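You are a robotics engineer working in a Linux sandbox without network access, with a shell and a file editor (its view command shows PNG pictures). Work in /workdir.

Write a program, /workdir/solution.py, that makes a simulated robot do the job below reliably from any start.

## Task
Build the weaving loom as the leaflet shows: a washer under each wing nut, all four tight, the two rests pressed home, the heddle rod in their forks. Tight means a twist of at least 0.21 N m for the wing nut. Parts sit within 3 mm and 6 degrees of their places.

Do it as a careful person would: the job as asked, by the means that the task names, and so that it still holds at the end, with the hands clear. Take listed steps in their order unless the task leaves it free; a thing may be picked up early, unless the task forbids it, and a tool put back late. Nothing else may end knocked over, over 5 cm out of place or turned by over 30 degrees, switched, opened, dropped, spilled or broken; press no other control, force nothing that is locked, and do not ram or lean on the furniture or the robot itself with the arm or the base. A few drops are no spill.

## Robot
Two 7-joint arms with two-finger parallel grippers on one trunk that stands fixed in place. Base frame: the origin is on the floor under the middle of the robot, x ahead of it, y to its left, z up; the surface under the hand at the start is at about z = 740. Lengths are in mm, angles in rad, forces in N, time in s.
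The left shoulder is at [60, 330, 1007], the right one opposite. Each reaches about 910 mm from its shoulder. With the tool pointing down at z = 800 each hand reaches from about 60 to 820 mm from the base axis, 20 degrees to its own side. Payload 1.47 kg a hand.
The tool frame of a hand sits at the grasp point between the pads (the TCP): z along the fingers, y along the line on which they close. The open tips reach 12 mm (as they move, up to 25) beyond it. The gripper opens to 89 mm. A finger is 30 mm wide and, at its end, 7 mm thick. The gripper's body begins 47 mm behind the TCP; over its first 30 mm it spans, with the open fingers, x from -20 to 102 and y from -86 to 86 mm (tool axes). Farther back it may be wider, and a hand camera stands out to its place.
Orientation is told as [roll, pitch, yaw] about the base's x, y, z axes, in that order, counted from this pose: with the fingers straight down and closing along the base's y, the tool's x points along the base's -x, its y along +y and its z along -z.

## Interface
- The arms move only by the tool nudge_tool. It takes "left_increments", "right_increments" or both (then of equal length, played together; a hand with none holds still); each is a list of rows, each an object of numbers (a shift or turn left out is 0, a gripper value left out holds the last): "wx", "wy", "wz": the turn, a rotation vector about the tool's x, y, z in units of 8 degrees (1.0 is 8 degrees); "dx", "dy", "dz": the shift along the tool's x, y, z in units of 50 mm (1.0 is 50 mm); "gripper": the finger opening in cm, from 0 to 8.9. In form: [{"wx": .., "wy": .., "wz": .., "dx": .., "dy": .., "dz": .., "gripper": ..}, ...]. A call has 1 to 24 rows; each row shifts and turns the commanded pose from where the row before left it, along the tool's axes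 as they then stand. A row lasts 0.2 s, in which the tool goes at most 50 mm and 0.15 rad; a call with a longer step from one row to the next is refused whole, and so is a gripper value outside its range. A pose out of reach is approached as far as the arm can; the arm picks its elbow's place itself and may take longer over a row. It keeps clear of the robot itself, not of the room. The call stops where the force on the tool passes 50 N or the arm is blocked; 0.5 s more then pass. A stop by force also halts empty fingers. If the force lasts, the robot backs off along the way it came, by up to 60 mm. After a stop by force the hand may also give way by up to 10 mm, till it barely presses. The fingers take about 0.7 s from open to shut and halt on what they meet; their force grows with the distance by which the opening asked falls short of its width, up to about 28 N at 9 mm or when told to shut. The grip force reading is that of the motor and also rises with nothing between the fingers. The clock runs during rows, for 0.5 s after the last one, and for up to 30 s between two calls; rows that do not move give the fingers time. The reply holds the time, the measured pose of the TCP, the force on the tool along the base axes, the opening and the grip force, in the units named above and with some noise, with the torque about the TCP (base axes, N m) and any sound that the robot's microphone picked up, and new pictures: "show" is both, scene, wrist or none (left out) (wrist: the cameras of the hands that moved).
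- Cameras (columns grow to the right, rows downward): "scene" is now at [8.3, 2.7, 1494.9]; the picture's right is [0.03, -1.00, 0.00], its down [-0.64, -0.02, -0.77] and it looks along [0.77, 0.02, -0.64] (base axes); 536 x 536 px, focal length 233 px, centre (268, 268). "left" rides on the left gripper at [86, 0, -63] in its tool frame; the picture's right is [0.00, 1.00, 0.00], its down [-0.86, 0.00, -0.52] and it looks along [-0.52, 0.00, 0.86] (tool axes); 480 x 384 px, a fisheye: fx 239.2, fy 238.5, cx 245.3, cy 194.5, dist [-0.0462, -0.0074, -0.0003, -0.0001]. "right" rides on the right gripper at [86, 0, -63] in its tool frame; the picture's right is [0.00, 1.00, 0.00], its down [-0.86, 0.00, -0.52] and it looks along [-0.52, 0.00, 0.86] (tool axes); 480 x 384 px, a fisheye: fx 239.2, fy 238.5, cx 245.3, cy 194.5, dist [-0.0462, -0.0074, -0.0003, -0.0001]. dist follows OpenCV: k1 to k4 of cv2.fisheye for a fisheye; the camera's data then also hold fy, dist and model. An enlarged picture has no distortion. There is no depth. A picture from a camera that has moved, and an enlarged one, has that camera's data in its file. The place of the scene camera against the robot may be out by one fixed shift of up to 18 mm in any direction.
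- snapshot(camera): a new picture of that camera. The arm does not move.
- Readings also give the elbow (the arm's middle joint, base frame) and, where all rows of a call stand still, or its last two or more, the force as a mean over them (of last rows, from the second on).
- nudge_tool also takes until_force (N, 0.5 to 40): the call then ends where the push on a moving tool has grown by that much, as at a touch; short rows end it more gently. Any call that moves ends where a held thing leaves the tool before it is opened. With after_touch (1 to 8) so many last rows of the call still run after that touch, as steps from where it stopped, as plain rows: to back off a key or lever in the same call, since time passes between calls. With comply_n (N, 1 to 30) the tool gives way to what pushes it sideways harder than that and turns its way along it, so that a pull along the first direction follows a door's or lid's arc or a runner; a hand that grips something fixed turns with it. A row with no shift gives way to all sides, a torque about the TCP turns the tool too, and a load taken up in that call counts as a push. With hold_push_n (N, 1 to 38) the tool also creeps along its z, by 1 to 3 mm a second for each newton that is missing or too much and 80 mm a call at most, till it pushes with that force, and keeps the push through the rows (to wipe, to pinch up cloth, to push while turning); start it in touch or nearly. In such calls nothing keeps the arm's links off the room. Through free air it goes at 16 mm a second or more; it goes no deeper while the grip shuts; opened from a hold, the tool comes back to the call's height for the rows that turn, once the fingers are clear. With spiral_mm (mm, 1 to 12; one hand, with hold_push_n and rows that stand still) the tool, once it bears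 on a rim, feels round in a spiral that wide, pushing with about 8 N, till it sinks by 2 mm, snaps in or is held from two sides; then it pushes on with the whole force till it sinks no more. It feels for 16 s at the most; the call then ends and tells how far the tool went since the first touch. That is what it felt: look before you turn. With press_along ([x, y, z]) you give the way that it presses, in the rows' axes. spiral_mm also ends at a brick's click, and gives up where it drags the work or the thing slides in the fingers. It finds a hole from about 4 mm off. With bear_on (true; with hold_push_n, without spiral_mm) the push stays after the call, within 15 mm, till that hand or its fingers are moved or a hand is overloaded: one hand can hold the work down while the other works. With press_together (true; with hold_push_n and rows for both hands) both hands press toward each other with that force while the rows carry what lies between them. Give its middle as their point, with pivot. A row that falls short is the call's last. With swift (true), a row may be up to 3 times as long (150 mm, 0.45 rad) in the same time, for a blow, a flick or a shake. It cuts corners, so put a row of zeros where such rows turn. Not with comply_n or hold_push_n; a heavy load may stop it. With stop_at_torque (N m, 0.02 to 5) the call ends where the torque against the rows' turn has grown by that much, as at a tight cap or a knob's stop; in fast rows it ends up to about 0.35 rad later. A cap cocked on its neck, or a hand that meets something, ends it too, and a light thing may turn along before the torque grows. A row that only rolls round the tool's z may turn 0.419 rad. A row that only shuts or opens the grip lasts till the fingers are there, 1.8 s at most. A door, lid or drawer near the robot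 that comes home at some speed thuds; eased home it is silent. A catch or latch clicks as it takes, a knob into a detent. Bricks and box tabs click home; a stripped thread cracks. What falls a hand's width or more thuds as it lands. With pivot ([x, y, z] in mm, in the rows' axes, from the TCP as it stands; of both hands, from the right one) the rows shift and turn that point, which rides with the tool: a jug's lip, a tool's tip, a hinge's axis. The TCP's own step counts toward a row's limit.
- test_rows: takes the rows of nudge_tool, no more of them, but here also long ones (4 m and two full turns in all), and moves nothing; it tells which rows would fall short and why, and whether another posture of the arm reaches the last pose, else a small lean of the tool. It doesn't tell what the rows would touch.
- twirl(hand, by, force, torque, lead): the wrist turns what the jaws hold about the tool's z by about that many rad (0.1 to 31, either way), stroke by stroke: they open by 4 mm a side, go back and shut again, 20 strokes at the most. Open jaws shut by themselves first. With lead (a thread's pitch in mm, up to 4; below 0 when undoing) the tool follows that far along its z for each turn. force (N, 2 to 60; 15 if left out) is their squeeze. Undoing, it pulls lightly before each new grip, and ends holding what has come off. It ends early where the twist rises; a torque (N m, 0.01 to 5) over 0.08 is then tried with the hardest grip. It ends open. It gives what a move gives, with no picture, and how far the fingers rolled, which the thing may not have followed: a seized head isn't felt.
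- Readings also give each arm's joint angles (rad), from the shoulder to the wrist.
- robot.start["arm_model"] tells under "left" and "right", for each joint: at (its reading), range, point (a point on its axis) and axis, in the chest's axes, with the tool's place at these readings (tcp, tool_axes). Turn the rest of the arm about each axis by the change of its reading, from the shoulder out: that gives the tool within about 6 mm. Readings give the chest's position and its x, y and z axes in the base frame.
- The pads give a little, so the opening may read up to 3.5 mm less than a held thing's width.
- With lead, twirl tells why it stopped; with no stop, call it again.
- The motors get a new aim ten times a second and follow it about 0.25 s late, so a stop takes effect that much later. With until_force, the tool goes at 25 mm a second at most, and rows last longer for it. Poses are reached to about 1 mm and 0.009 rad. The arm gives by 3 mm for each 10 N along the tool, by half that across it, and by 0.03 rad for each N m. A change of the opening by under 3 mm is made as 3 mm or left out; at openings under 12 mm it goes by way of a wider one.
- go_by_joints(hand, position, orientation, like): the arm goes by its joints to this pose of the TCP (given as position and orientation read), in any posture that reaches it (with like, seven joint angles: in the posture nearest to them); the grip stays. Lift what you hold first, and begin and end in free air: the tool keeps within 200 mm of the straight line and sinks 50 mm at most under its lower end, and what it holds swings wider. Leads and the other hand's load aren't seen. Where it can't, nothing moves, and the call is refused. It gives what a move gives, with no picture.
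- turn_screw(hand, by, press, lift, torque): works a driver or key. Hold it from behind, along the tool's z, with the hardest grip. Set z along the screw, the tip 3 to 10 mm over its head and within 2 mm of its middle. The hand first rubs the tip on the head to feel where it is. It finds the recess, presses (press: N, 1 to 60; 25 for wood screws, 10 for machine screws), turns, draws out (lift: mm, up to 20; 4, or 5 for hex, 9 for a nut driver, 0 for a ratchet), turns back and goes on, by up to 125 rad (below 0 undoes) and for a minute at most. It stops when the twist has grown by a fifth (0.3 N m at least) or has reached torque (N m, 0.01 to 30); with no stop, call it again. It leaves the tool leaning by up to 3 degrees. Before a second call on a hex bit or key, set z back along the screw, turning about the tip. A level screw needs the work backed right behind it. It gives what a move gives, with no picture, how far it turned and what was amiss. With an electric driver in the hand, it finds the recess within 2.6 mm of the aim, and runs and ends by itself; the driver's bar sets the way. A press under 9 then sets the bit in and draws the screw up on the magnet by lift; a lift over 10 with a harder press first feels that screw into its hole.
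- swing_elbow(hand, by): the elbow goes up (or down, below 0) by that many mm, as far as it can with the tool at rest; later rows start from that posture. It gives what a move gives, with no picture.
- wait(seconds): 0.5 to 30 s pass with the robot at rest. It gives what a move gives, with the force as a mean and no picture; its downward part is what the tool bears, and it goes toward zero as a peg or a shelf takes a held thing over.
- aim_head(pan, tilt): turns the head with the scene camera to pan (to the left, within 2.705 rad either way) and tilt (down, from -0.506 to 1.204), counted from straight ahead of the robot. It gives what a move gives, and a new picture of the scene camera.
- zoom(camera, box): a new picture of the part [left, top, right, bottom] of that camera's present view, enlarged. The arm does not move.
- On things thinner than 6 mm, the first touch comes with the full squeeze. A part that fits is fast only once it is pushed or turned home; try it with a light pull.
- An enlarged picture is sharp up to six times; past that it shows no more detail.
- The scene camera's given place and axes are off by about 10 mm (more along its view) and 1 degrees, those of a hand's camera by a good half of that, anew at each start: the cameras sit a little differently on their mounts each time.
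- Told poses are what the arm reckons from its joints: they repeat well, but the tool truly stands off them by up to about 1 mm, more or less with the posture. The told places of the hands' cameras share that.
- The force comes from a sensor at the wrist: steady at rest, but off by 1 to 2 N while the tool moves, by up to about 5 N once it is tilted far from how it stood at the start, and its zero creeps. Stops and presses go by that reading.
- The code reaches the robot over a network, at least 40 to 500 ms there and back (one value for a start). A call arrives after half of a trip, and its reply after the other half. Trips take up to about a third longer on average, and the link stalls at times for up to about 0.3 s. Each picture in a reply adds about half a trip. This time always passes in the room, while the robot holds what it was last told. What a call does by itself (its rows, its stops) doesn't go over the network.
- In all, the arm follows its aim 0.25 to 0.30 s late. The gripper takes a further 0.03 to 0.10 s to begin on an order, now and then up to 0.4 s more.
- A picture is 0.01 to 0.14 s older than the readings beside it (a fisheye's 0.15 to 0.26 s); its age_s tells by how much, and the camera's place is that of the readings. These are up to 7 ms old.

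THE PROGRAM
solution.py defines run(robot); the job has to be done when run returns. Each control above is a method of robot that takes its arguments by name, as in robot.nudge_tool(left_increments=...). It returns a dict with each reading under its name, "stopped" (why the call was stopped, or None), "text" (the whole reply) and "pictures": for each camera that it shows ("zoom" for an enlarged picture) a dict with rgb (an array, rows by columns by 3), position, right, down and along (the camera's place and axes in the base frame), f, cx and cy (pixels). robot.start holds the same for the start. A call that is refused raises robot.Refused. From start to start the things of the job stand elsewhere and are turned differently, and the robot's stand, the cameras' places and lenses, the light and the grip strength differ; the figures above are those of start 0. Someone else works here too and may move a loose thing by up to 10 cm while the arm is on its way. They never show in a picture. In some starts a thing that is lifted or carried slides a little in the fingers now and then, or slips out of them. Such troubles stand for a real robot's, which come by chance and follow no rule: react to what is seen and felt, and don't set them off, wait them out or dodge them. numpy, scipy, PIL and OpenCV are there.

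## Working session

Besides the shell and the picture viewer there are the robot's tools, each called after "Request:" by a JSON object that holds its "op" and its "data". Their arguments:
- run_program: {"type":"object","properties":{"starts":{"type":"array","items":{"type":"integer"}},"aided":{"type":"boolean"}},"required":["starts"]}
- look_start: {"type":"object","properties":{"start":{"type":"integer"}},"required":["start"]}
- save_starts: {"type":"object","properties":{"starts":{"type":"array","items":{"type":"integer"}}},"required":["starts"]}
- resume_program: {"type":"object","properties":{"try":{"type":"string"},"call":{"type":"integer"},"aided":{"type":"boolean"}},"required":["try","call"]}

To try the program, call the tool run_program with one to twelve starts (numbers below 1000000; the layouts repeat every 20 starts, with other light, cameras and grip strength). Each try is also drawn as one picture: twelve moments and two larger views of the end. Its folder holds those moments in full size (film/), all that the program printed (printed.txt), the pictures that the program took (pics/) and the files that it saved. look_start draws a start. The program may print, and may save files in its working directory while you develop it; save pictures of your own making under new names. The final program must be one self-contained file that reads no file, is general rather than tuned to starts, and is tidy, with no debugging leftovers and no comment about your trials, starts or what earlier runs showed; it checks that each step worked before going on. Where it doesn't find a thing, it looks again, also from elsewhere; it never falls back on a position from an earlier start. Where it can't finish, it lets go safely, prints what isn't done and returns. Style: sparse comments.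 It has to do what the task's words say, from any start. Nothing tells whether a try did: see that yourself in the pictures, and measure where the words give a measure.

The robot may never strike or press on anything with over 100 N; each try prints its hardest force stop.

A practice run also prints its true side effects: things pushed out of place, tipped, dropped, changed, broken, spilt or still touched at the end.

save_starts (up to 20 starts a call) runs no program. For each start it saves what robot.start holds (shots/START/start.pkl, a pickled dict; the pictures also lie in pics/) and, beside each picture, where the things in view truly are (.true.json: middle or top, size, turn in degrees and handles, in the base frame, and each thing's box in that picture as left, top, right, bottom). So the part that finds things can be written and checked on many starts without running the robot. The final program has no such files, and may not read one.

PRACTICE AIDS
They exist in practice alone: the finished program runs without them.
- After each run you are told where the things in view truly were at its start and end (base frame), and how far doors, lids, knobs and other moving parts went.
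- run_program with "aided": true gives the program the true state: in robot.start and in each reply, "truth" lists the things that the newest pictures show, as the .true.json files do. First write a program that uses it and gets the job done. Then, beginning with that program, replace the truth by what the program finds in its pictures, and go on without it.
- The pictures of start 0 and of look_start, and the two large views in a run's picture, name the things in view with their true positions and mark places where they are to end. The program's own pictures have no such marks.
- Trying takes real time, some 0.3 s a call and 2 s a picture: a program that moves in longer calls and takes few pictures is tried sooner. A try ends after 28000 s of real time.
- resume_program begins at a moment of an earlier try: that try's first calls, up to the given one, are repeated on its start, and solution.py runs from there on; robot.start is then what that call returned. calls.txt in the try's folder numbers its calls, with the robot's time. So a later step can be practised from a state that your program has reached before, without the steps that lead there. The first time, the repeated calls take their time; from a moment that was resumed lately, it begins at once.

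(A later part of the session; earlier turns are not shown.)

```bash
cd /workdir; cat bench.py see.py parts.py
```

```text
from see import *


def levelled(thing):
    """Its pose, with the axes that are nearly level made so."""
    R = thing.T[:3, :3]
    for k in (0, 1):
        if abs(R[2, k]) < 0.045:
            R = turn(np.cross(R[:, k], unit(R[:, k] * [1, 1, 0]))) @ R
    return frame(R, thing.middle - R @ thing.kind.middle)


def nearer_way(T, like):
    return min((T, T @ HALF), key=lambda option: angle_of(option[:3, :3].T @ like[:3, :3]))


class Bench:
    """The board and the things on the table, as they were last seen."""

    def __init__(self, views):
        P = grid(np.arange(250, 1000, 6.0), np.arange(-650, 800, 6.0), BOARD_Z)
        level = top_view(views, P, lambda view, P: np.clip(-5 * view.hues(view.project(P)).sum(-1) - 0.3, -1, 1))
        score, place, yaw = best_bar(level, P, 360, 880, np.radians(np.arange(-12, 13, 2)), rim=30)
        if score < 0.2:
            raise Trouble('the board is not in sight')
        self.holders = Thing(holders, frame(rz(yaw), place), built=True)
        self.things = [self.holders]

    @property
    def board(self):
        return self.holders.T

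    @property
    def wall(self):
        """Where the things that stand behind the board begin."""
        return self.board[0, 3] + 183

    def cast(self, views):
        """The board's hues in these views."""
        P = apply(self.board, grid(np.linspace(-160, 160, 30), np.linspace(-420, 420, 70), 0).reshape(-1, 3))
        hues = np.vstack([view.hues(view.project(P))[view.sees(P)] + view.cast for view in views])
        return np.median(hues[hues.sum(1) < np.percentile(hues.sum(1), 75)], 0)

    def all(self, kind, built=None):
        return [t for t in self.things if t.kind is kind and built in (None, t.built)]

    def near(self, point, distance, skip=()):
        return [t for t in self.things if t not in skip and t.gap(point)[0] < distance]

    def ground(self, P, margin=0.0):
        on_board = (np.abs(apply(inv(self.board), P)[..., :2]) < [180 + margin, 440 + margin]).all(-1)
        return np.where(on_board, BOARD_Z, TABLE_Z)

    def height_over_support(self, thing, skip):
        P = thing.points
        height = (P[:, 2] - self.ground(P, -0.8)).min()
        in_hole = np.linalg.norm((P[:, None] - apply(self.board, HOLDER_HOLES))[..., :2], axis=2).min(1) < 5.5
        for other in self.near(thing.middle, thing.kind.radius, [thing, *skip]):
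            Q = P[~in_hole] if other is self.holders else P
            if other.gap(Q).min() < 3:
                height = min([height] + [h for h in np.arange(-6, 3.1, 0.5) if other.gap(Q - h * UP).min() < -0.7][:1])
        return height

    def fit(self, views, thing, spread, reach, skip=(), axes=None, **how):
        """The thing's pose after a fit to the edges in these views, and the share of its edges that were met."""
        others = self.near(thing.middle, thing.kind.radius + 50, [thing, *skip])
        views = [v.behind(others) for v in views if v.inside(v.project(thing.points[::20])).any()]
        centred = frame(axes, thing.middle)

        def moved(x):
            return centred @ nudged(np.eye(4), x) @ inv(centred) @ thing.T

        x, met = fit(lambda x: [(v, thing.kind.shape, moved(x)) for v in views], spread, reach, **how)
        return moved(x), met

    def held_pose(self, views, thing, pinched):
        """The pose of a thing between the fingers, where it may have slid or turned, and how sure that is."""
        axes, long = views[0].tool[:3, :3], thing.kind.radius > 60
        spread = [0.7, 0.7, 0.5, 1, 1, 1] if pinched else [2, 1, 2] + ([2, 4, 2] if long else [10, 12, 10])
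        far, step = (9, 4) if long else (2.5, 2 if pinched else 4)
        starts = [(0, 0, 2, 0.6), (0, 0, 2, 0), (0, 0, 2 * far, 0.6), (0, 0, 2 * far, 0)]
        starts += [(x * far, z * far / 2, far, 0) for x, z in ((1, 0), (-1, 0), (0, 1), (0, -1))]
        best = thing.T, 0.0
        for x, z, reach, tinted in starts:
            trial = Thing(thing.kind, shifted(thing.T, axes @ [x, 0, z]))
            wide = np.array(spread) * (3 if reach > far else 1)
            trial.T = self.fit(views, trial, wide, reach, [thing], axes, step=step, rounds=8, tinted=tinted)[0]
            T, met = self.fit(views, trial, spread, 1.2, [thing], axes, tinted=0)
            best = (T, met) if met > best[1] + 0.05 else best
            if best[1] > 0.8:
                return best
        if thing.kind in (nut, rest) and not pinched:
            trial = self.best_pose(views, thing.kind, thing.middle, [thing], held=True)[0]
            T, met = self.fit(views, trial, spread, 1.2, [thing], axes, tinted=0)
            best = (nearer_way(T, thing.T), met) if met > best[1] + 0.05 else best
        return best

    def set_down(self, thing, view, limit, skip=()):
        """Slides the thing along the line of sight until it bears on what is under it."""
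        sight = unit(thing.middle - view.T[:3, 3])
        height = self.height_over_support(thing, skip)
        if abs(height) < limit and sight[2] < -0.4:
            thing.T = frame(p=-sight * height / sight[2]) @ thing.T
            return 0.0
        return height

    def best_pose(self, views, kind, middle, skip=(), slack=8.0, guesses=(), held=False):
        """The small part of that kind near the point, in whichever way it lies, and how sure that is."""
        known = self.near(middle, 90, skip)

        def score(thing, spread, reach, **how):
            thing.T, met = self.fit(views, thing, spread, reach, skip, **how)
            return met * np.mean([agreement(view, thing, known) for view in views])

        found = []
        for view in views:
            for T in match(view, kind, middle, known, slack):
                thing = Thing(kind, T)
                if not held:
                    self.set_down(thing, view, kind.radius, skip)
                found.append(thing)
        found += [Thing(kind, T) for T in guesses]
        found.sort(key=lambda thing: -score(thing, [3, 3, 3, 20, 20, 20], 0.09 * kind.radius, step=6, rounds=5))
        ranked = []
        turned_over = [Thing(kind, t.T @ frame(turn(np.pi * X), REST_H * UP)) for t in found[:2] if kind is rest and t.T[2, 2] < -0.9]
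        for thing in found[:3] + turned_over:
            sure = score(thing, [4, 4, 4, 10, 10, 10], 1.2)
            if not held:
                thing.T = levelled(thing)
                off = self.set_down(thing, views[0], 5 if len(views) == 1 else 2, skip)
                sure *= 0.7 if off else 1
            ranked.append((thing, sure))
        return max(ranked, key=lambda f: f[1])

    def search(self, views, kind, count, corner, extent):
        """Looks in that stretch of the table for so many more things of the kind, and adds those that it finds."""
        cell = 3.0 if kind.radius > 60 else 1.5
        height = {rail: 17, beam: 14, rod: 11}.get(kind, 7)
        P = grid(*(np.arange(c, c + e, cell) for c, e in zip(corner, extent)), BOARD_Z + height)
        finder = self.find_bars if kind.radius > 60 else self.find_washers if kind is washer else self.find_small
        found = []
        for thing in finder(views, kind, P) if count else ():
            self.things.append(thing)
            found.append(thing)
            if len(found) == count:
                break
        return found

    def colour_map(self, views, kind, P):
        return top_view(views, P, lambda view, P: evidence(view, kind, P, self.things))

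    def find_bars(self, views, kind, P):
        level = self.colour_map(views, kind, P)
        length = 170 if kind is rod else kind.size[0]
        for _ in range(5):
            score, place, yaw = best_bar(level, P, length, kind.size[1], np.radians(np.arange(0, 180, 4)))
            if score < 0.35:
                return
            thing = Thing(kind, frame(rz(yaw), [*place[:2], self.ground(place) - kind.shape.V[:, 2].min()]))
            thing.T, _ = self.fit(views, thing, [8, 8, 1, 0.5, 0.5, 5], 8, step=8)
            thing.T, met = self.fit(views, thing, [4, 4, 3, 3, 3, 2], 3, step=8)
            if met > 0.4:
                self.set_down(thing, self.views_of(views, thing.middle)[0], 6)
                yield thing
            level[thing.gap(P * [1, 1, 0] + thing.middle * UP).reshape(level.shape) < 6] = 0

    def views_of(self, views, point):
        """The best view of the point, and one from elsewhere if that is nearly as good."""
        def worth(view):
            rim = np.abs(2 * view.project(point) / view.size - 1).max() + 70 * view.scale(point) / view.size[0]
            return view.sees(point[None])[0] * view.scale(point) * min(1, 2 - rim) ** 4 * unit(view.T[:3, 3] - point)[2]

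        best, *others = sorted(views, key=worth, reverse=True)
        return [best] + [v for v in others if worth(v) > 0.3 * worth(best) and np.linalg.norm(v.T[:3, 3] - best.T[:3, 3]) > 40][:1]

    def find_small(self, views, kind, P):
        level = self.colour_map(views, kind, P).clip(0)
        disc = cv2.getStructuringElement(cv2.MORPH_ELLIPSE, (int(1.05 * kind.radius) | 1,) * 2).astype(np.float32)
        doubtful = []
        for _ in range(kind.count + 4):
            share = cv2.filter2D(level, -1, disc / disc.sum())
            if share.max() < 0.1:
                break
            place = P[np.unravel_index(share.argmax(), share.shape)]
            best = self.views_of(views, place)
            view = best[0]
            thing, sure = self.best_pose(best, kind, place, slack=0.4 * kind.radius)
            if sure < 0.35:
                raised = view.on_plane(view.project(place), place[2] + 0.8 * kind.radius)
                thing, sure = max((thing, sure), self.best_pose(best, kind, raised, slack=0.4 * kind.radius), key=lambda f: f[1])
            if sure > 0.35:
                level[covered(view, [(kind.shape, thing.T)], view.project(P), int(4 * view.scale(place)))] = 0
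                yield thing
            else:
                level[np.linalg.norm(P - place, axis=-1) < 0.8 * kind.radius] = 0
                doubtful.append((sure, thing))
        for sure, thing in sorted(doubtful, key=lambda f: -f[0]):
            if sure > 0.1:
                yield thing

    def find_washers(self, views, kind, P):
        peaks = []
        for view in views:
            corners = view.on_plane(box((0, view.size[0]), (0, view.size[1]), (0,))[:, :2], P[0, 0, 2])
            low, high = np.maximum(corners.min(0), P[0, 0]), np.minimum(corners.max(0), P[-1, -1])
            if (high - low)[:2].min() > 30:
                Q = grid(np.arange(low[0], high[0], 0.8), np.arange(low[1], high[1], 0.8), P[0, 0, 2])
                score = ring_map(view, Q)
                tops = (score == cv2.dilate(score, np.ones((15, 15), np.uint8))) & (score > 0.6)
                peaks += [(s, p, view) for s, p in zip(score[tops], Q[tops])]
        for _, place, view in sorted(peaks, key=lambda f: -f[0])[:30]:
            thing = Thing(kind, frame(self.board[:3, :3], place))
            self.set_down(thing, view, 20)
            if all(np.linalg.norm((t.middle - thing.middle)[:2]) > 9 for t in self.all(washer)):
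                thing.T, met = self.fit([view], thing, [3, 3, 0.3, 0, 0, 0], 2, step=2)
                if met > 0.6:
                    yield thing
from parts import *
from functools import lru_cache
from numpy.lib.stride_tricks import sliding_window_view

CELLS = 20


def grid(xs, ys, z):
    x, y = np.meshgrid(xs, ys, indexing='ij')
    return np.stack([x, y, np.full(x.shape, z)], -1)


def silhouette(shape, uv, size):
    """The area that the shape covers, from the pixels of its corners."""
    mask, first = np.zeros(size[::-1], np.uint8), 0
    uv = np.int32(np.clip(uv, -4000, 4000) * 16)
    for part in shape.parts:
        cv2.fillConvexPoly(mask, cv2.convexHull(uv[first:first + len(part)]), 1, shift=4)
        first += len(part)
    return mask


def covered(view, items, uv, grow=1):
    """Which of these pixels show one of the (shape, pose) items."""
    mask = np.zeros(view.size[::-1], np.uint8)
    for shape, T in items:
        corners = apply(T, shape.V)
        if apply(inv(view.T), corners)[:, 2].min() > 5:
            mask |= silhouette(shape, view.project(corners), view.size)
    return sample(cv2.dilate(mask, np.ones((2 * grow + 1,) * 2, np.uint8)), uv) > 0


def evidence(view, kind, P, known):
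    """For each point: 1 where the view shows the kind's colour, -1 where it shows another, 0 where it cannot tell."""
    uv = view.project(P)
    level = 2 * kind.colour(view.hues(uv)) - 1
    alike = covered(view, [(t.kind.shape, t.T) for t in known if t.kind.colour is kind.colour], uv, 2)
    behind = covered(view, [(t.kind.shape, t.T) for t in known] + view.hidden_by[:1], uv)
    return np.float32(np.where(behind, np.maximum(level, 0), level) * (view.inside(uv) & ~alike))


def top_view(views, P, level):
    """A map over the points, each taken from the view that has it nearest and most in the middle."""
    out, best = np.full(P.shape[:2], -1, np.float32), np.zeros(P.shape[:2])
    for view in views:
        uv = view.project(P)
        worth = view.inside(uv) * (1.3 - np.abs(2 * uv / view.size - 1).max(-1)) / ((P - view.T[:3, 3]) ** 2).sum(-1) ** 2
        use = worth > best
        use[use] = ~covered(view, view.hidden_by[:1], uv[use]) if use.any() else False
        if use.any():
            out[use], best[use] = level(view, P[use]), worth[use]
    return out


def best_bar(level, P, length, width, yaws, rim=8.0):
    """Score, place and yaw of the rectangle that stands out most on the map."""
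    cell = P[1, 0, 0] - P[0, 0, 0]
    n = int(np.hypot(length, width) / 2 + rim) // int(cell) + 1
    spread = grid(*[np.arange(-n, n + 1) * cell] * 2, 0)
    found = []
    for yaw in yaws:
        outside = (np.abs(spread @ rz(yaw))[..., :2] - [length / 2, width / 2]).max(-1)
        inner, outer = outside < 0, (outside > 3) & (outside < 3 + rim)
        score = cv2.filter2D(level, -1, np.float32(inner / inner.sum() - 0.4 * outer / outer.sum()), borderType=cv2.BORDER_REPLICATE)
        found.append((score.max() / 1.4, P[np.unravel_index(score.argmax(), score.shape)], yaw))
    return max(found, key=lambda f: f[0])


@lru_cache(None)
def templates(kind):
    """The kind's silhouettes in all its turns, as a camera 200 mm away sees them."""
    i = np.arange(220) + 0.5
    tilt, around = np.arccos(1 - 2 * i / len(i)), np.pi * (1 + 5 ** 0.5) * i
    turns = np.concatenate([Rot.from_euler('ZYZ', np.stack([around, tilt, np.full(len(i), roll)], 1)).as_matrix()
                            for roll in np.arange(14) * np.pi / 14])
    masks = []
    for R in turns:
        corners = (kind.shape.V - kind.middle) @ R.T
        uv = corners[:, :2] * 200 / (200 + corners[:, 2:]) * CELLS / kind.radius + CELLS
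        fine = silhouette(kind.shape, 2 * uv + 0.5, (4 * CELLS + 2,) * 2)
        masks.append(fine.reshape(2 * CELLS + 1, 2, -1, 2).sum((1, 3), dtype=np.uint8).ravel())
    return turns, np.array(masks)


def same_turn(A, B, within):
    return min(angle_of(A.T @ B), angle_of(A.T @ B @ rz(np.pi))) < within


def match(view, kind, middle, known, slack=8.0, keep=10):
    """The poses near that point whose silhouettes best cover the kind's colour."""
    along = unit(middle - view.T[:3, 3])
    right = unit(np.cross(view.T[:3, 1], along))
    axes = np.stack([right, np.cross(along, right), along], 1)
    cell = kind.radius / CELLS
    n = int(slack / cell) + 1
    spread = grid(*[np.arange(-CELLS - n, CELLS + n + 1) * cell] * 2, 0).transpose(1, 0, 2)
    patch = evidence(view, kind, middle + spread @ axes.T, known)
    windows = sliding_window_view(patch, (2 * CELLS + 1,) * 2).reshape((2 * n + 1) ** 2, -1).T
    turns, masks = templates(kind)
    scores = np.vstack([np.float32(chunk) @ windows for chunk in np.array_split(masks, 8)])
    poses = []
    for k in np.argsort(-scores.max(1))[:400]:
        R = axes @ turns[k]
        if not any(same_turn(R, T[:3, :3], 0.4) for T in poses):
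            row, column = divmod(scores[k].argmax(), 2 * n + 1)
            poses.append(frame(R, middle + axes @ [column - n, row - n, 0] * cell - R @ kind.middle))
            if len(poses) == keep:
                break
    return poses


def agreement(view, thing, known):
    """How well the thing's silhouette and the patch of its colour overlap, from 0 to 1."""
    kind, eye = thing.kind, view.T[:3, 3]
    across = unit(np.cross(view.T[:3, 1], thing.middle - eye))
    axes = np.stack([across, unit(np.cross(thing.middle - eye, across)), np.zeros(3)])
    P = thing.middle + grid(*[np.linspace(-1.15, 1.15, 70) * kind.radius] * 2, 0) @ axes
    level = evidence(view, kind, P, known)
    inside = covered(view, [(kind.shape, thing.T)], view.project(P), 0)
    near = cv2.dilate(np.uint8(inside), np.ones((13, 13), np.uint8)) > 0
    hit, empty, left = level[inside].clip(0).sum(), -level[inside].clip(None, 0).sum(), level[near & ~inside].clip(0).sum()
    return hit / (hit + empty + 0.5 * left + 0.1 * inside.sum() + 1e-6)


def ring_map(view, P):
    """How much a washer's two rims stand out around each point of the map."""
    cell = P[1, 0, 0] - P[0, 0, 0]
    uv = view.project(P)
    shade = np.log(sample(view.smooth, uv) + 15)
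    r = np.linalg.norm(grid(*[np.arange(-int(13 / cell), int(13 / cell) + 1) * cell] * 2, 0), axis=-1)

    def step(a, b):
        return cv2.filter2D(shade, -1, np.float32(a / a.sum() - b / b.sum()))

    outer, inner = step((r > 7) & (r < 8.6), (r > 9.6) & (r < 11.2)), step((r > 3.9) & (r < 5.5), r < 2.8)
    body = np.float32((r > 4.2) & (r < 8.2))
    mean = cv2.filter2D(shade, -1, body / body.sum())
    mottle = np.sqrt(np.maximum(cv2.filter2D(shade ** 2, -1, body / body.sum()) - mean ** 2, 0).sum(-1))
    return np.minimum(np.linalg.norm(outer, axis=-1), np.linalg.norm(inner, axis=-1)) / (mottle + 0.05) * view.inside(uv, 20)
from geom import *

TABLE_Z, BOARD_Z = 740.0, 749.0
QUARTER, HALF = frame(rz(np.pi / 2)), frame(rz(np.pi))


def tip_depth(opening):
    """How far the finger tips reach beyond the TCP."""
    return np.sqrt(55 ** 2 - (opening / 2 - 8.94) ** 2) - 29.6


def finger_parts(opening):
    def plate(half, end, radius, y0, y1):
        arc = np.linspace(0, np.pi / 2, 5)
        edge = [(s * (half - radius + radius * np.cos(t)), radius * (np.sin(t) - 1) - end) for s in (-1, 1) for t in arc]
        return np.array([[x, y, z] for x, z in edge + [(-half, -38.4), (half, -38.4)] for y in (y0, y1)])

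    one = [plate(15.92, 0, 3.84, 2.05, 6.94), plate(14.47, 1.37, 2.26, 0, 2.05), plate(7.83, 7.93, 5.84, 6.94, 13.96)]
    return [(p + [0, opening / 2, tip_depth(opening)]) * [1, s, 1] for p in one for s in (1, -1)]


def finger_shape(opening):
    return Shape(finger_parts(opening), tint=dark, only=lambda P, outline: outline & (P[:, 2] > tip_depth(opening) - 32))


def hand_boxes(opening):
    """Boxes (x, y and z ranges, tool axes) that hold the hand."""
    half, tip = opening / 2, tip_depth(opening)
    boxes = [((-21, 38), (-48, 48), (-75, -47)), ((-38, 38), (-48, 48), (-150, -75)),
             ((-20, 20), (-46 - 0.45 * opening, 46 + 0.45 * opening), (-80, -42)),
             ((70, 104), (-17, 17), (-88, -47)), ((20, 86), (-8, 8), (-110, -62))]
    for s in (1, -1):
        for x, y, z in ((16, (half, half + 7), (tip - 39, tip)), (8, (half + 7, half + 14), (tip - 39, tip - 8)),
                        (16, (half, half + 24), (-50, tip - 38))):
            boxes.append(((-x, x), tuple(sorted(s * np.array(y))), z))
    return np.array(boxes, float)


BOARD = Shape([box((-180, 180), (-440, 440), (-9, 0))], tint=lambda c: -warm(c))
STRIP_Y = -245.0
HOLDER_HOLES = np.array([(x + s, -385.0, 14) for x in (-105, 5) for s in (-12, 12)])
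FIXTURES = Shape([box((x - 26, x + 26), (-399, -371), (0, 14)) for x in (-105, 5)]
                 + [box((-145, 85), (STRIP_Y - 4.75, STRIP_Y + 4.75), (0, 8))],
                 [(ring(3.6, z, x, y), UP) for x, y, z in HOLDER_HOLES], warm)

STUD_X, HOLE_X, PEG_X = 118.0, 92.0, 12.0
RAIL_H, BEAM_H, REST_H, STUD_TOP, WASHER_H = 20.0, 16.0, 38.0, 48.0, 1.6
ALONG_X = frame(turn([0, np.pi / 2, 0]))
WING = np.array([(5.2, 0.9), (12.1, 5.2), (15.9, 12.2), (14.5, 17.4), (9.9, 16.9), (5.0, 7.5)])
PRONG = np.array([(5.5, 22), (20, 22), (20, 38), (10, 38), (5.5, 33)])
NUT_TIP = 12.2

STUD = Shape([lathe([(3, RAIL_H - STUD_TOP), (3, -1), (2, 0)], n=20)], only=lambda P, outline: outline)
RAIL = Shape([box((-140, 140), (-16, 16), (0, RAIL_H))] + [STUD.V + [x, 0, STUD_TOP] for x in (-STUD_X, STUD_X)],
             [(ring(3.1, RAIL_H - 0.9, x), UP) for x in (-PEG_X, PEG_X)], warm)
BEAM = Shape([box((-110, 110), (-15, 15), (0, BEAM_H)), box((-55, 55), (-5.5, 5.5), (BEAM_H, 24))],
             [(ring(3.5, BEAM_H, x), UP) for x in (-HOLE_X, HOLE_X)], warm,
             lambda P, outline: (P[:, 2] < BEAM_H + 0.1) & ((np.abs(P[:, 0]) > 60) | (np.abs(P[:, 1]) > 10)))
WASHER = Shape([lathe([(9.03, 0), (9.03, WASHER_H)], n=24)], [(ring(3.33, WASHER_H, n=24), UP)])
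NUT = Shape([lathe([(7.2, 0), (6.05, 8)], n=28), prism(WING, 1.25), prism(WING * [-1, 1], 1.25)],
            [(ring(4.2, 0, n=24), -UP)], tint=warm)
REST = Shape([box((-20, 20), (-8, 8), (0, 23)), prism(PRONG, 8), prism(PRONG * [-1, 1], 8)]
             + [lathe([(2.2, -12), (2.9, -11), (2.9, 0)], x, n=16) for x in (-PEG_X, PEG_X)], tint=warm,
             only=lambda P, outline: outline | (np.abs(P[:, 2] - 22.5) > 0.6) | (np.abs(P[:, 0]) < 5.5))
ROD = Shape([apply(ALONG_X, lathe([(r - 0.8, -h), (r, 0.8 - h), (r, h - 0.8), (r - 0.8, h)], n=24))
             for r, h in ((11, 82), (5, 107))], tint=warm)


def ramp(x, low, high):
    return np.clip((x - low) / (high - low), 0, 1)


def brass(h):
    return ramp(h[..., 1] - h[..., 0], 0.2, 0.42)


def light_wood(h):
    return ramp(h.sum(-1), 0.45, 0.65) * ramp(h[..., 1] - h[..., 0], 0, 0.06) * (1 - brass(h))


def dark_wood(h):
    return ramp(h[..., 0], 0.21, 0.32) * ramp(h[..., 0] - h[..., 1], -0.07, -0.01)


class Kind:
    def __init__(self, name, shape, colour, count, spacing):
        self.name, self.shape, self.colour, self.count = name, shape, colour, count
        self.points = shape.surface(spacing)
        self.size = np.ptp(shape.V, axis=0)
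        self.middle = shape.V.min(0) + self.size / 2
        self.radius = np.linalg.norm(shape.V - self.middle, axis=1).max()


rail = Kind('rail', RAIL, light_wood, 2, 4.5)
beam = Kind('beam', BEAM, dark_wood, 2, 4.5)
rod = Kind('heddle rod', ROD, dark_wood, 1, 4.0)
washer = Kind('washer', WASHER, None, 4, 2.5)
nut = Kind('wing nut', NUT, brass, 4, 2.0)
rest = Kind('rest', REST, light_wood, 2, 3.0)
holders = Kind('holders', FIXTURES, light_wood, 1, 3.0)


class Thing:
    def __init__(self, kind, T, built=False):
        self.kind, self.T, self.built = kind, T, built
        self.studied, self.fast = False, False
        self.slot = self.offset = None

    @property
    def middle(self):
        return apply(self.T, self.kind.middle)

    @property
    def points(self):
        return apply(self.T, self.kind.points)

    def gap(self, P):
        return self.kind.shape.gap(apply(inv(self.T), np.reshape(P, (-1, 3))))
```

```bash
cd /workdir; for s in 220 222 223 224 226 227 228 231 232 235 237 238; do echo "=== $s"; grep -a 'PRINT' runs/026_start$s/dev.log | cut -c1-110 | awk '{printf "%s | ", $0} END {print ""}' | sed 's/PRINT//g; s/  */ /g' | cut -c1-1100; done
```

```text
=== 220
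 316.1 #246 a washer has slipped out of the hand [9.9, 88.8] | 386.9 #288 a washer is not where it was [88.3, 31.5] | 642.5 #431 a washer is not where it was [32.0, 32.4] | 879.9 #549 there is no way to take a washer [0.0, 0.0] | 1137.0 #658 there is no way to take a washer [0.0, 0.0] | 1355.6 #762 there is no way to take a washer [0.0, 0.0] | 1537.8 #850 there is no way to take a washer [0.0, 88.8] | 1750.3 #942 there is no way to take a washer [0.0, 0.0] | 1914.9 #1025 there is no way to take a washer [0.0, 88.8] | 
=== 222
 504.7 #388 the wings of a nut are not between the fingers [12.0, 40.5] | 569.1 #440 a wing nut is not where it was [88.8, 88.3] | 630.6 #490 a wing nut is not where it was [88.8, 88.3] | 708.8 #550 a wing nut is not where it was [88.8, 88.3] | 798.9 #621 a wing nut is not where it was [88.8, 45.5] | 865.0 #676 a wing nut is not where it was [88.8, 88.8] | 940.4 #736 a wing nut is not where it was [88.8, 88.8] | 
=== 223
 86.6 #65 a rail has slipped out of the hand [23.1, 88.9] | 133.3 #103 a rail has slipped out of the hand [22.8, 88.9] | 785.6 #526 the frame is not where it was [88.9, 40.2] | 876.8 #593 the frame is not where it was [88.9, 88.9] | 914.0 #629 a washer is missing [88.9, 88.9] | 956.9 #665 a washer is missing [88.9, 88.9] | 999.6 #701 a washer is missing [88.9, 88.9] | 1132.5 #793 a wing nut is not in its place [88.9, 88.9] | 1267.7 #889 the frame is not where it was [88.9, 88.9] | 1357.1 #952 the frame is not where it was [88.5, 88.9] | 1398.6 #988 the frame is not where it was [88.5, 88.9] | 1434.7 #1024 the frame is not where it was [88.5, 88.9] | 1476.9 #1060 the frame is not where it was [88.5, 88.9] | 1515.9 #1096 the frame is not where it was [88.5, 88.9] | 1557.0 #1132 the frame is not where it was [88.5, 88.9] | 1596.8 #1168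 the frame is not where it was [88.5, 88.9] | 1639.4 #1204 the frame is not where it was [88.5, 88.9] | 1680.5 #1240 the frame is not where it was [88.5, 88.9] | 
=== 224
 10.6 #6 the board is not in sight [89.0, 89.0] | 13.6 #10 the board is not in sight [89.0, 89.0] | 16.8 #14 the board is not in sight [89.0, 89.0] | 19.9 #18 the board is not in sight [89.0, 89.0] | 23.0 #22 the board is not in sight [89.0, 89.0] | 26.1 #26 the board is not in sight [89.0, 89.0] | 29.2 #30 the board is not in sight [89.0, 89.0] | 
=== 226
 839.0 #476 a wing nut is not in its place [88.8, 45.6] | 1078.0 #618 a wing nut has slipped out of the hand [88.8, 0.0] | 1265.6 #722 the wings of a nut are not between the fingers [88.8, 12.0] | 1357.3 #778 a wing nut is not where it was [88.8, 88.8] | 1422.6 #821 a wing nut is not where it was [88.8, 88.8] | 1478.5 #862 a wing nut is not where it was [88.8, 88.8] | 1561.2 #914 a wing nut is not where it was [88.8, 88.8] | 1628.5 #957 a wing nut is not where it was [88.8, 88.8] | 
=== 227
 553.3 #408 the wings of a nut are not between the fingers [12.0, 40.5] | 625.7 #465 a wing nut is not where it was [88.8, 88.8] | 690.8 #520 a wing nut is not where it was [88.8, 88.8] | 777.3 #580 a wing nut is not where it was [88.8, 88.8] | 943.3 #694 the left hand was stopped: stopped in row 4 (left hand): the force on the tool changed by as | 1071.6 #790 a wing nut is not where it was [88.8, 88.5] | 1168.8 #860 a wing nut has slipped out of the hand [0.0, 88.5] | 1169.5 #861 the left hand was stopped: stopped (left hand): the held thing left the tool; the commanded | 
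=== 228
 759.3 #490 a wing nut is not in its place [88.8, 40.8] | 929.1 #609 a wing nut is not where it was [88.8, 88.8] | 1253.2 #785 the frame is not where it was [88.8, 2.8] | 1601.5 #964 the frame is not where it was [2.8, 40.5] | 1897.1 #1119 the frame is not where it was [24.0, 54.0] | 
=== 231
 156.3 #118 a rail has slipped out of the hand [22.9, 88.8] | 541.5 #393 a washer does not go onto its stud [24.1, 17.8] | 816.8 #550 there is no way to take a washer [31.4, 88.8] | 933.3 #620 there is no way to take a washer [88.4, 88.8] | 975.5 #658 a washer is missing [88.4, 88.8] | 1134.6 #752 there is no way to take a washer [88.8, 88.8] | 1191.9 #795 a washer is not where it was [88.8, 23.7] | 1460.9 #923 there is no way to take a washer [88.8, 54.4] | 
=== 232
 534.9 #341 a wing nut has slipped out of the hand [88.3, 22.3] | 908.4 #519 a wing nut is not in its place [88.7, 40.9] | 1098.6 #639 a wing nut is not in its place [88.7, 88.7] | 1260.6 #737 a wing nut has slipped out of the hand [21.7, 88.7] | 1279.7 #761 the frame is not in sight [88.3, 88.7] | 1312.3 #787 the frame is not where it was [88.3, 88.7] | 1350.2 #813 the frame is not where it was [88.3, 88.7] | 1389.6 #839 the frame is not in sight [88.3, 88.7] | 1421.7 #865 the frame is not where it was [88.3, 88.7] | 1455.5 #891 the frame is not where it was [88.3, 88.7] | 1490.0 #917 the frame is not in sight [88.3, 88.7] | 1520.7 #943 the frame is not where it was [88.3, 88.7] | 1558.2 #969 the frame is not where it was [88.3, 88.7] | 1597.1 #995 the frame is not in sight [88.3, 88.7] | 1627.5 #1021 the frame is not where it was [88.3, 88.7] | 1664.6 #1047 the frame is not where it was [88.3, 88.7] | 1698.8 #1073 the frame is not in sight [88.3, 88.7] | 
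=== 235
 496.9 #372 a wing nut is not where it was [88.3, 88.7] | 966.7 #648 it found no way there; nothing moved [31.9, 88.7] | 1059.4 #719 the frame is not where it was [88.7, 88.7] | 1347.5 #915 it found no way there; nothing moved [31.9, 88.7] | 1465.9 #996 a wing nut has slipped out of the hand [20.3, 88.7] | 1834.9 #1203 a wing nut has slipped out of the hand [0.0, 40.9] | 2363.0 #1472 the frame is not where it was [42.0, 42.0] | 2464.9 #1549 a wing nut is not where it was [88.7, 88.7] | 
=== 237
 88.5 #62 a rail has slipped out of the hand [22.9, 88.8] | 89.5 #63 the left hand was stopped: stopped (left hand): the held thing left the tool; the commanded p | 128.8 #93 a rail is not where it was [45.5, 88.8] | 602.5 #413 the right hand was stopped: stopped in row 1 (right hand): the force on the tool passed its | 723.2 #488 a wing nut has slipped out of the hand [88.8, 22.9] | 929.2 #607 the wings of a nut are not between the fingers [11.8, 88.4] | 1050.1 #672 there is no way to take a washer [88.8, 88.4] | 1138.6 #726 the wings of a nut are not between the fingers [11.8, 88.4] | 1257.6 #791 there is no way to take a washer [88.8, 88.4] | 1363.0 #853 the wings of a nut are not between the fingers [11.8, 88.4] | 1548.7 #954 a wing nut is not in its place [88.8, 88.4] | 1643.7 #1014 a wing nut is not where it was [88.8, 88.4] | 1809.1 #1117 a wing nut has slipped out of the hand [21.5, 88.4] | 1831.2 #1144 the frame is not in sight [88.8, 88.4] | 1861.5 #1170 the frame is not in sight [88.8, 88.4] | 1889.9 #1196 the frame is not in sight [88.8, 88.4] | 1919.0 #1222 the frame is 
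=== 238
 753.0 #431 the wings of a nut are not between the fingers [11.8, 41.1] | 871.1 #505 a wing nut is not where it was [88.8, 88.4] | 1026.2 #574 the wings of a nut are not between the fingers [11.8, 88.4] | 1709.5 #867 the frame is not where it was [3.0, 40.7] | 
```

```bash
cd /workdir; cat lf; cat dev.py | sed -n 1,153p; ./lf 026_start222 455 570 | cut -c1-210 | head -90
```

```text
#!/bin/bash
./lg $1 $2 $3 400 | grep -v 'hand=\|TRUTH\|stock board' | sed -E 's/! nudge_tool//; s/hold_push_n/P/; s/stop_at_torque/T/; s/ aim \[[^]]*\]//; s/the commanded pose.*//; s/^ ?([0-9]+)\.[0-9] #[0-9]+/\1/; s/first_carry -> //' | cut -c1-${4:-120}; echo
import pickle, os, time, traceback, functools, sys, io
np.set_printoptions(precision=2, suppress=True, linewidth=200)
_LOG = open('dev.log', 'w')
_PKL = open('log.pkl', 'wb')
class D: limit = 2500; verbose = False; met = fitmet = best = 0; truth = []; job = None; calls = 0; views = 0; depth = 0; t0 = time.time()
def now(): return D.job.state['time_s'] if D.job else 0
def say(*a):
    print(f'{now():6.1f} #{D.calls}' + ' ' * D.depth, *a, file=_LOG, flush=True)
import re as _re
START = int(_re.search(r'start(\d+)', os.getcwd()).group(1)) if _re.search(r'start(\d+)', os.getcwd()) else -1
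def six(T):
    return np.r_[T[:3,3], Rot.from_matrix(T[:3,:3]).as_rotvec()*100]
def pose_text(T):
    return f'{T[:3,3].round(1)} yaw {np.degrees(np.arctan2(T[1,0],T[0,0])):.1f} tilt {np.degrees(np.arccos(np.clip(T[2,2],-1,1))):.1f}'
def brief(a):
    if isinstance(a, Thing): return f'<{a.kind.name} {pose_text(a.T)}>'
    if isinstance(a, (Hand, Kind)): return a.name
    if isinstance(a, Carry):
        e = a.goal @ inv(a.grasp); lean = lambda T: np.degrees(np.arcsin(T[2,0])).round()
        return f'<{a.thing.middle.round()} {a.hand.name} c{a.cost:.1f} w{a.grip.width:.0f}+{a.opening-a.grip.width:.0f} p{lean(a.tool):.0f}/r{np.degrees(np.arcsin(a.tool[2,1])):.0f}->p{lean(e):.0f} {a.goal[:3,3].round()}>'
    if isinstance(a, np.ndarray): return str(a[:3,3].round(1)) if a.shape == (4,4) else str(a.round(2).tolist()) if a.size < 10 else '..'
    if isinstance(a, tuple): return '(' + ' '.join(map(brief, a)) + ')'
    if isinstance(a, (list, View, dict)): return '..'
    if isinstance(a, float): return f'{a:.2f}'
    return str(a) if not hasattr(a, '__dict__') else ''
def rep(h, tag=''):
    say(tag, h.pose[:3,3], 'aim', (h.aim-h.pose)[:3,3].round(1), 'w', h.opening, 'F', h.reading('wrist_force'), 'M', h.reading('ft_torque')[2], 'J7', h.joints[6])
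def trace(cls, name, after=None, quiet=False):
    f = getattr(cls, name)
    @functools.wraps(f)
    def g(self, *a, **k):
        if not quiet: say(name, *map(brief, a)); D.depth += 1
        t = time.process_time()
        try: r = f(self, *a, **k)
        finally: D.depth -= not quiet
        if after: after(self, r, *a, **k)
        elif quiet: say(name, *map(brief, a), '->', brief(r), f'{time.process_time()-t:.1f}s')
        return r
    setattr(cls, name, g)
def world():
    return [(t.kind.name, t.T.copy(), t.built and (t.slot, t.offset, t.fast)) for t in D.job.bench.things] if D.job and D.job.bench else []
def _zoomed(h, v, *a):
    v.id = D.views; D.views += 1
    pickle.dump(dict(tag='view', id=v.id, hand=h.name, jpg=cv2.imencode('.png', v.rgb)[1], T=v.T, told=v.told, f=v.f, c=v.c, k=v.k, cast=v.cast, tool=v.tool, opening=h.opening, time=now(), world=world()), _PKL); _PKL.flush()
def keep_world(tag):
    pickle.dump(dict(tag='world', why=tag, id=D.views, world=world(), fix={h.name:(h.fix,h.cast,h.mount) for h in D.job.hands}), _PKL); _PKL.flush()
trace(Hand, 'zoom', _zoomed, True)
def _called(h, r, control, **k):
    extra = [l for l in h.state['text'].split('\n') if not _re.match(r'(time_s|left_|right_|chest|head pan|\w+ joints allow|stopped in)', l) and l.strip() and not _re.search(r'stops so far|^hardest', l)]
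    if r or extra: say('  !', control, r, '|', ' '.join(extra)[:260], 'q', h.joints.round(1).tolist() if 'lean' in str(r) or 'block' in str(r) else '')
    if 'hold_push_n' in k or 'stop_at_torque' in k or D.verbose: rep(h, '   ' + ' '.join(f'{a}={b}' for a, b in k.items() if 'incr' not in a))
trace(Hand, 'call', _called, True)
trace(Loom, 'caught', lambda s, r, h: say('caught', r, h.felt, h.in_air), True)
trace(Loom, 'tighten', lambda s, r, h: say('tighten', r, h.felt, h.in_air), True)
trace(Loom, 'grip_anew', lambda s, r, h, *a: None, True)
for n in ('slide_rail','loosen_nuts','survey','study','clasp','put','put_aside','put_back','push','make_room','find_frame'):
    if hasattr(Loom, n): trace(Loom, n)
trace(Planner, 'first_carry', None, True)
trace(Loom, 'audit', lambda s, r: say('audit', [brief(t) for t in r], 'built', len(s.built()), (apply(inv(s.site), s.stud_tops()) - CORNERS)[2:, :2].round(1).tolist() if s.mounted(rail, 0) and s.mounted(rail, 1) else ''), True)
trace(Loom, 'lower', lambda s, r, h, g, *a, **k: say('lower', f'{r:.2f}', 'miss', (h.pose-g)[:2,3], 'F', h.reading('wrist_force'), 'w', h.opening), True)
trace(Hand, 'grip', lambda h, r, o: say('grip', round(o,1), h.opening) if h.opening > o + 1.5 or o < 9 and h.opening < 5 else None, True)
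def _fit(b, r, views, thing, *a, **k): D.met = r[1]; D.best = max(D.best, r[1])
trace(Bench, 'fit', _fit, True)
def _best(b, r, *a, **k): D.met = r[1]
trace(Bench, 'best_pose', _best, True); trace(Bench, 'held_pose', _best, True)
def wrap_measure(name):
    f = getattr(Loom, name)
    def g(self, hand, *a):
        thing = a[0] if a else hand.load
        before = thing.T.copy() if a else hand.grasp.copy(); v = D.views
        try: return f(self, hand, *a)
        finally:
            new = thing.T if a else hand.grasp
            say(name, f'v{v}', hand.name[0], brief(thing) if a else f'w {hand.opening} ' + pose_text(new), 'd', six(inv(before) @ new).round(1), f'met {D.met:.2f}'); keep_world(name)
    setattr(Loom, name, g)
wrap_measure('inspect'); wrap_measure('regard')
def _studied(s, r, thing):
    keep_world('study'); say('  ', f'v{D.views-2}', f'met {D.met:.2f}', *[brief(t) for t in s.bench.all(thing.kind) if np.linalg.norm(t.middle - thing.middle) < 2 * thing.kind.radius])
trace(Loom, 'study', _studied, True)
def _refit(self, views, point, *a):
    before = self.site
    try: return _refit0(self, views, point, *a)
    finally: say('refit', f'v{D.views-len(views)}', (apply(self.site @ inv(before), point) - point).round(1), f'{np.degrees(yaw_of(self.site @ inv(before))):.1f} met {D.fitmet:.2f}'); keep_world('refit')
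_refit0 = Loom.refit; Loom.refit = _refit
def print(*a, **k):
    say('PRINT', *a, [h.opening for h in D.job.hands]) if 'file' not in k else __builtins__['print'](*a, **k) if isinstance(__builtins__, dict) else __builtins__.print(*a, **k)
def _stock(s, r, views):
    keep_world('stock'); say('stock', 'board', six(s.bench.board), *[six(h.fix) for h in s.hands])
    for t in s.bench.things[1:]:
        if t.kind is not washer or len(s.bench.all(washer)) < 4: say('   ', brief(t), t.built)
trace(Loom, 'take_stock', _stock, True)
def _gauged(s, r, views, kind, slot):
    if r is None and not s.mounted(kind, slot) and D.best < 0.35: return
    say('gauge', f'v{views[0].id}', kind.name, slot, f'met {D.best:.2f}', None if r is None else (r - s.place(kind, slot))[:3, 3].round(1)); keep_world('gauge')
_gauge0 = Loom.gauge
def _gauge(s, *a):
    D.best = 0; r = _gauge0(s, *a); _gauged(s, r, *a); return r
Loom.gauge = _gauge
def _step(name):
    f = getattr(Loom, name)
    def g(s, *a):
        if D.depth_step == 0: say('STEP', name, *map(brief, a))
        D.depth_step += 1
        try: r = f(s, *a)
        finally: D.depth_step -= 1
        if D.depth_step == 0:
            save(D.calls)
            if name in ('start_nut', 'screw_on', 'press_rest', 'put_rest', 'put_rod') and D.truth: truth(s.busy[0], 'nut|rail|beam|rest|rod', 300)
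        return r
    setattr(Loom, name, g)
D.depth_step = 0
for n in ('begin','lay_rail','check','square','lay_beam','put_washer','start_nut','screw_on','put_rest','press_rest','put_rod'): _step(n)
_fitf = fit
def fit(*a, **k):
    r = _fitf(*a, **k); D.fitmet = r[1]; return r
class Counting:
    def __init__(self, robot): self.__dict__['robot'] = robot
    def __getattr__(self, n):
        a = getattr(self.robot, n)
        if n in ('start', 'Refused'): return a
        def g(**k):
            D.calls += 1
            if now() > D.limit: raise RuntimeError('dev time limit')
            r = a(**k)
            if r.get('truth'): D.truth = r['truth']
            return r
        return g
def truth(h, word, within=150):
    ts = D.truth if isinstance(D.truth, list) else D.truth.get('things', [])
    say('   TRUTH', *[f"{t['name'].split()[-1]} {t['centre']} y{t['yaw']} t{t['tilt']};" for t in ts if _re.search(word, t['name']) and np.linalg.norm(h.pose[:2, 3] - t['centre'][:2]) < (25 if 'nut' in t['name'] else within)])
def save(tag):
    j = D.job; path = os.path.abspath(f'state_{tag}.pkl')
    pickle.dump(dict(calls=D.calls, things=[(t.kind.name, t.T, t.built, t.studied, t.slot, t.offset, t.fast) for t in j.bench.things],
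        hands=[dict(mount=h.mount, fix=h.fix, cast=h.cast, aim=h.aim, grasp=h.grasp, load=j.bench.things.index(h.load) if h.load else None, lens=h.lens.__dict__) for h in j.hands],
        busy=[h.name for h in j.busy], state={k: v for k, v in j.state.items() if k != 'pictures'}, extra={k: v for k, v in j.__dict__.items() if k not in ('robot','state','hands','busy','bench','planner','carry') and not callable(v)}), open(path, 'wb'))
def restore(robot, path):
    d = pickle.load(open(path, 'rb')); j = Loom.__new__(Loom); j.__dict__.update(d['extra']); j.robot = robot; j.carry = None
    j.state = d['state']; j.state.update({k: v for k, v in robot.start.items() if k != 'pictures'})
    kinds = {k.name: k for k in (rail, beam, rod, washer, nut, rest, holders)}
    j.bench = Bench.__new__(Bench); j.bench.things = []
    for k, T, b, s, slot, offset, fast in d['things']:
        t = Thing(kinds[k], T, b); t.offset, t.fast = offset, fast; t.studied = s; t.slot = slot; j.bench.things.append(t)
    j.bench.holders = j.bench.things[0]; j.hands = []
    for name, hd in zip(('left', 'right'), d['hands']):
        h = Hand.__new__(Hand); h.robot, h.state, h.name, h.side = robot, j.state, name, 1 if name == 'left' else -1
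        h.arm = Arm(j.state['arm_model'][name], j.state['chest position']); h.__dict__.update(hd); h.rested = False; h.in_air, h.snaps = h.felt, 0; h.lens = View.__new__(View); h.lens.__dict__.update(hd['lens'])
        h.load = None if hd['load'] is None else j.bench.things[hd['load']]; j.hands.append(h)
    j.busy = [h for h in j.hands if h.name in d['busy']]; j.planner = Planner(j.bench, j.hands); D.calls = d['calls']; D.job = j
    return j
def run(robot):
    try: main(Counting(robot))
    except Exception: say(traceback.format_exc()); sys.stdout.write('CRASH ' + traceback.format_exc().strip().split(chr(10))[-1][:150])
    say('END real', round(time.time() - D.t0), 'cpu', round(time.process_time()))
460 inspect v108 l <wing nut [401.6 27.4 740.] yaw -155.7 tilt 0.0> d [-0.5 -1.3 0. -0. 0. 0.2] met 0.67
460 clasp <[402. 27. 749.] left c0.3 w2+14 p0/r-0->p-0 [678. 318. 797.]>
469 lower -0.06 miss [0.23 -0.13] F [0.2 -0.5 0.2] w 16.3
470 grip 0 2.8
472 regard v109 l w 2.8 [-1.5 -0. 34.7] yaw -179.9 tilt 179.4 d [1.3 -0. -0.6 -0.1 -0.9 0.1] met 0.82
483 refit v110 [-0.3 -0.2 0.] -0.1 met 0.82
483 regard v112 l w 2.8 [-1.5 -0. 34.7] yaw -179.6 tilt 179.2 d [-0.1 -0. 0. 1.8 0.4 -0.5] met 0.83
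483 gauge v111 washer 0 met 0.91 [-0.3 0.9 0.6]
490 lower 0.24 miss [-0.22 0.09] F [-0.5 0. 2.1] w 2.8
492 P=4 T=0.12 [677.2 317.9 826.1] w 2.8 F [-0.6 -1.7 3.9] M 0.06 J7 -1.206
499 P=4 T=0.12 [678.6 318.9 825.8] w 2.8 F [1.2 -1.4 4.1] M 0.06 J7 -1.197
504 grip 0 12.0
504 PRINT the wings of a nut are not between the fingers [12.0, 40.5]
507 survey
520 refit v113 [-0.2 -0.4 0.] 0.2 met 0.94
539 refit v131 [0.1 1.2 0.] 0.0 met 0.71
539 gauge v131 washer 0 met 0.00 None
539 gauge v131 washer 3 met 1.00 [0.2 0.1 0.2]
539 gauge v131 washer 1 met 1.00 [-0.2 0.1 0.3]
539 gauge v131 washer 2 met 1.00 [0.2 0.1 0.2]
539 gauge v131 wing nut 0 met 0.54 None
539 gauge v131 washer 0 met 0.92 [-0.6 -0.3 0.2]
539 gauge v131 wing nut 0 met 0.54 None
539 audit ['<washer [677.2 318.9 785.6] yaw 0.0 tilt 0.0>', '<wing nut [677.2 318.9 791.8] yaw -74.7 tilt 0.0>'] built 8
539 STEP start_nut 0
539 study <wing nut [640.9 -243.2 757.9] yaw -108.9 tilt 114.9>
556 v135 met 0.44 <wing nut [641.1 -243.5 755.8] yaw -108.4 tilt 116.2>
556 study <wing nut [689.2 312.7 767.9] yaw -77.6 tilt 6.6>
569 PRINT a wing nut is not where it was [88.8, 88.3]
569 survey
```

```bash
cd /workdir; ./lf 026_start227 528 554 150; ./lf 026_start226 1200 1266 150; ./lf 026_start238 715 754 150;  ./lf 026_start238 990 1027 150; cat lg; sed -n 1,14p showlog.py
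```

```text
528 P=4 T=0.12 [674.8 315.7 825.5] w 2.7 F [0.6 1.5 4.] M 0.02 J7 -1.189
534 P=4 T=0.12 [675.6 315.1 824.3] w 2.7 F [0.7 0.7 2.9] M 0.01 J7 -1.187
541 P=4 T=0.12 [675.3 314.8 824.3] w 2.7 F [-0.6 -0.7 5.] M 0.02 J7 -1.176
548 P=4 T=0.12 [675.6 314.3 824.] w 2.7 F [0.5 -1.8 3.5] M 0.01 J7 -1.178
553 grip 0 12.0
553 PRINT the wings of a nut are not between the fingers [12.0, 40.5]

1200 regard v204 r w 31.9 [-19.1 -0.1 19.9] yaw 91.8 tilt 80.8 d [-0. 0.1 -0.1 -0.4 -0.2 -0.6] met 0.86
1204 lower -0.34 miss [0.08 0.77] F [0.2 -1.5 -3.3] w 31.9
1208 inspect v205 r <wing nut [403. 124.1 740.] yaw -108.9 tilt 0.0> d [-0.2 0.9 0.3 -0. -0. 5.7] met 0.48
1208 STEP start_nut 1
1208 (<[403. 124. 749.] right c0.8 w2+14 p0/r-0->p0 [677. -14. 797.]> True) 0.0s
1218 inspect v206 r <wing nut [402.5 124.2 740.] yaw -109.2 tilt 0.0> d [0.1 -0.5 0. -0. 0. -0.4] met 0.65
1218 clasp <[402. 124. 749.] right c0.3 w2+14 p0/r-0->p-0 [677. -14. 797.]>
1223 lower -0.26 miss [0.94 -0.28] F [0.2 -0.6 -0.4] w 16.4
1225 grip 0 2.7
1227 regard v207 r w 2.7 [-0.8 -0.2 34.] yaw -179.8 tilt 179.0 d [0.7 -0.2 -0.1 -1.4 0.6 -0.8] met 0.85
1240 refit v208 [0.2 -0.3 0.] -0.2 met 0.77
1240 regard v210 r w 2.7 [-0.2 -0.2 33.4] yaw -179.9 tilt 179.4 d [-0.5 -0.1 0.6 1.7 0.5 0.2] met 0.82
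1240 gauge v209 washer 1 met 0.81 [0.4 0.1 0.4]
1250 lower 3.55 miss [0.57 0.29] F [-0.3 -0.7 -0.3] w 2.7
1256 lower 0.95 miss [-0.03 -0.01] F [0.6 -0.1 -0.1] w 2.7
1260 P=4 T=0.12 [678. -14.2 825.9] w 2.7 F [-1.1 -2.4 3.2] M 0.03 J7 1.244
1265 grip 0 12.0
1265 PRINT the wings of a nut are not between the fingers [88.8, 12.0]

715 grip 0 3.0
718 regard v118 l w 3.0 [-0.2 -0.2 35.2] yaw -179.5 tilt 179.1 d [0.3 -0.2 -1.1 -0.2 1.2 -1.] met 0.83
730 refit v119 [1. 0.8 0.] -0.4 met 0.87
730 regard v121 l w 3.0 [-0.1 -0.2 35.1] yaw -179.2 tilt 179.4 d [-0. -0. 0.1 0.3 -0.5 -0.5] met 0.71
730 gauge v120 washer 0 met 0.95 [-0.2 0.5 0.]
743 lower -0.05 miss [-0.51 -0.17] F [0. 0.2 -0.3] w 3.0
746 P=4 T=0.12 [725.3 351. 825.9] w 3.0 F [-0.9 0.6 4.7] M 0.02 J7 -1.201
753 grip 0 11.8
753 PRINT the wings of a nut are not between the fingers [11.8, 41.1]

991 P=4 T=0.12 [724.8 351.2 822.1] w 3.0 F [0.5 1.9 4.] M 0.05 J7 -1.164
999 P=4 T=0.12 [723.1 347.5 821.8] w 3.0 F [-0.5 -1.2 3.9] M 0.04 J7 -1.152
1008 P=4 T=0.12 [721.9 350. 821.6] w 3.0 F [-1.4 -1.9 3.9] M 0.05 J7 -1.155
1020 P=4 T=0.12 [725.7 354.4 820.6] w 3.0 F [1.2 1.5 3.3] M 0.06 J7 -1.159
1026 grip 0 11.8
1026 PRINT the wings of a nut are not between the fingers [11.8, 88.4]

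#!/bin/bash
# lg RUN t0 t1 width
awk -v a=${2:-0} -v b=${3:-99999} '$1+0>=a && $1+0<=b' runs/$1*/dev.log | grep -v 'the force on the tool changed\|SAVED\|^ *[0-9.]* #[0-9]* *<' | sed -E 's/ +/ /g; s/\[ /[/g; s/ \]/]/g; s/\.\. //g' | cut -c1-${4:-170}
import sys
from devfit import *
L=load(sys.argv[1])
sel=range(len(L)) if len(sys.argv)<3 else eval('list(range(len(L)))['+sys.argv[2]+']') if ':' in sys.argv[2] else eval('['+sys.argv[2]+']')
sz=int(sys.argv[3]) if len(sys.argv)>3 else 320
ims=[]
for i in sel:
    d=L[i]; im=d['rgb'].copy()
    if d.get('items'):
        import parts
        im=draw(unkeep(d),[(getattr(parts,n),T) for n,T in d['items']],1,5)
    im=cv2.resize(im,(sz,int(sz*im.shape[0]/im.shape[1])),interpolation=cv2.INTER_AREA)
    cv2.putText(im,f"{i} {d['tag']}",(4,16),0,0.55,(255,255,0),1,cv2.LINE_AA); ims.append(im)
tile(ims,min(len(ims),max(1,1920//sz)),'tmp/a.png'); print(len(L))
```

```bash
cd /workdir; ls runs/026_start222 | head -40; tail -5 runs/026_start222/calls.txt | cut -c1-300; sed -n '384,389p' runs/026_start222/calls.txt | cut -c1-700
```

```text
calls.txt
dev.log
film
film.png
log.pkl
pics
printed.txt
solution.py
state_111.pkl
state_122.pkl
state_154.pkl
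state_181.pkl
state_210.pkl
state_240.pkl
state_270.pkl
state_299.pkl
state_312.pkl
state_356.pkl
state_48.pkl
state_602.pkl
state_616.pkl
state_81.pkl
770 971.7 s zoom
771 974.0 s nudge_tool
772 974.0 s zoom
773 982.0 s go_by_joints
774 983.1 s nudge_tool
384 492.7 s nudge_tool
385 496.9 s nudge_tool
386 499.3 s nudge_tool
387 503.9 s nudge_tool
388 504.7 s nudge_tool
389 505.7 s nudge_tool
```

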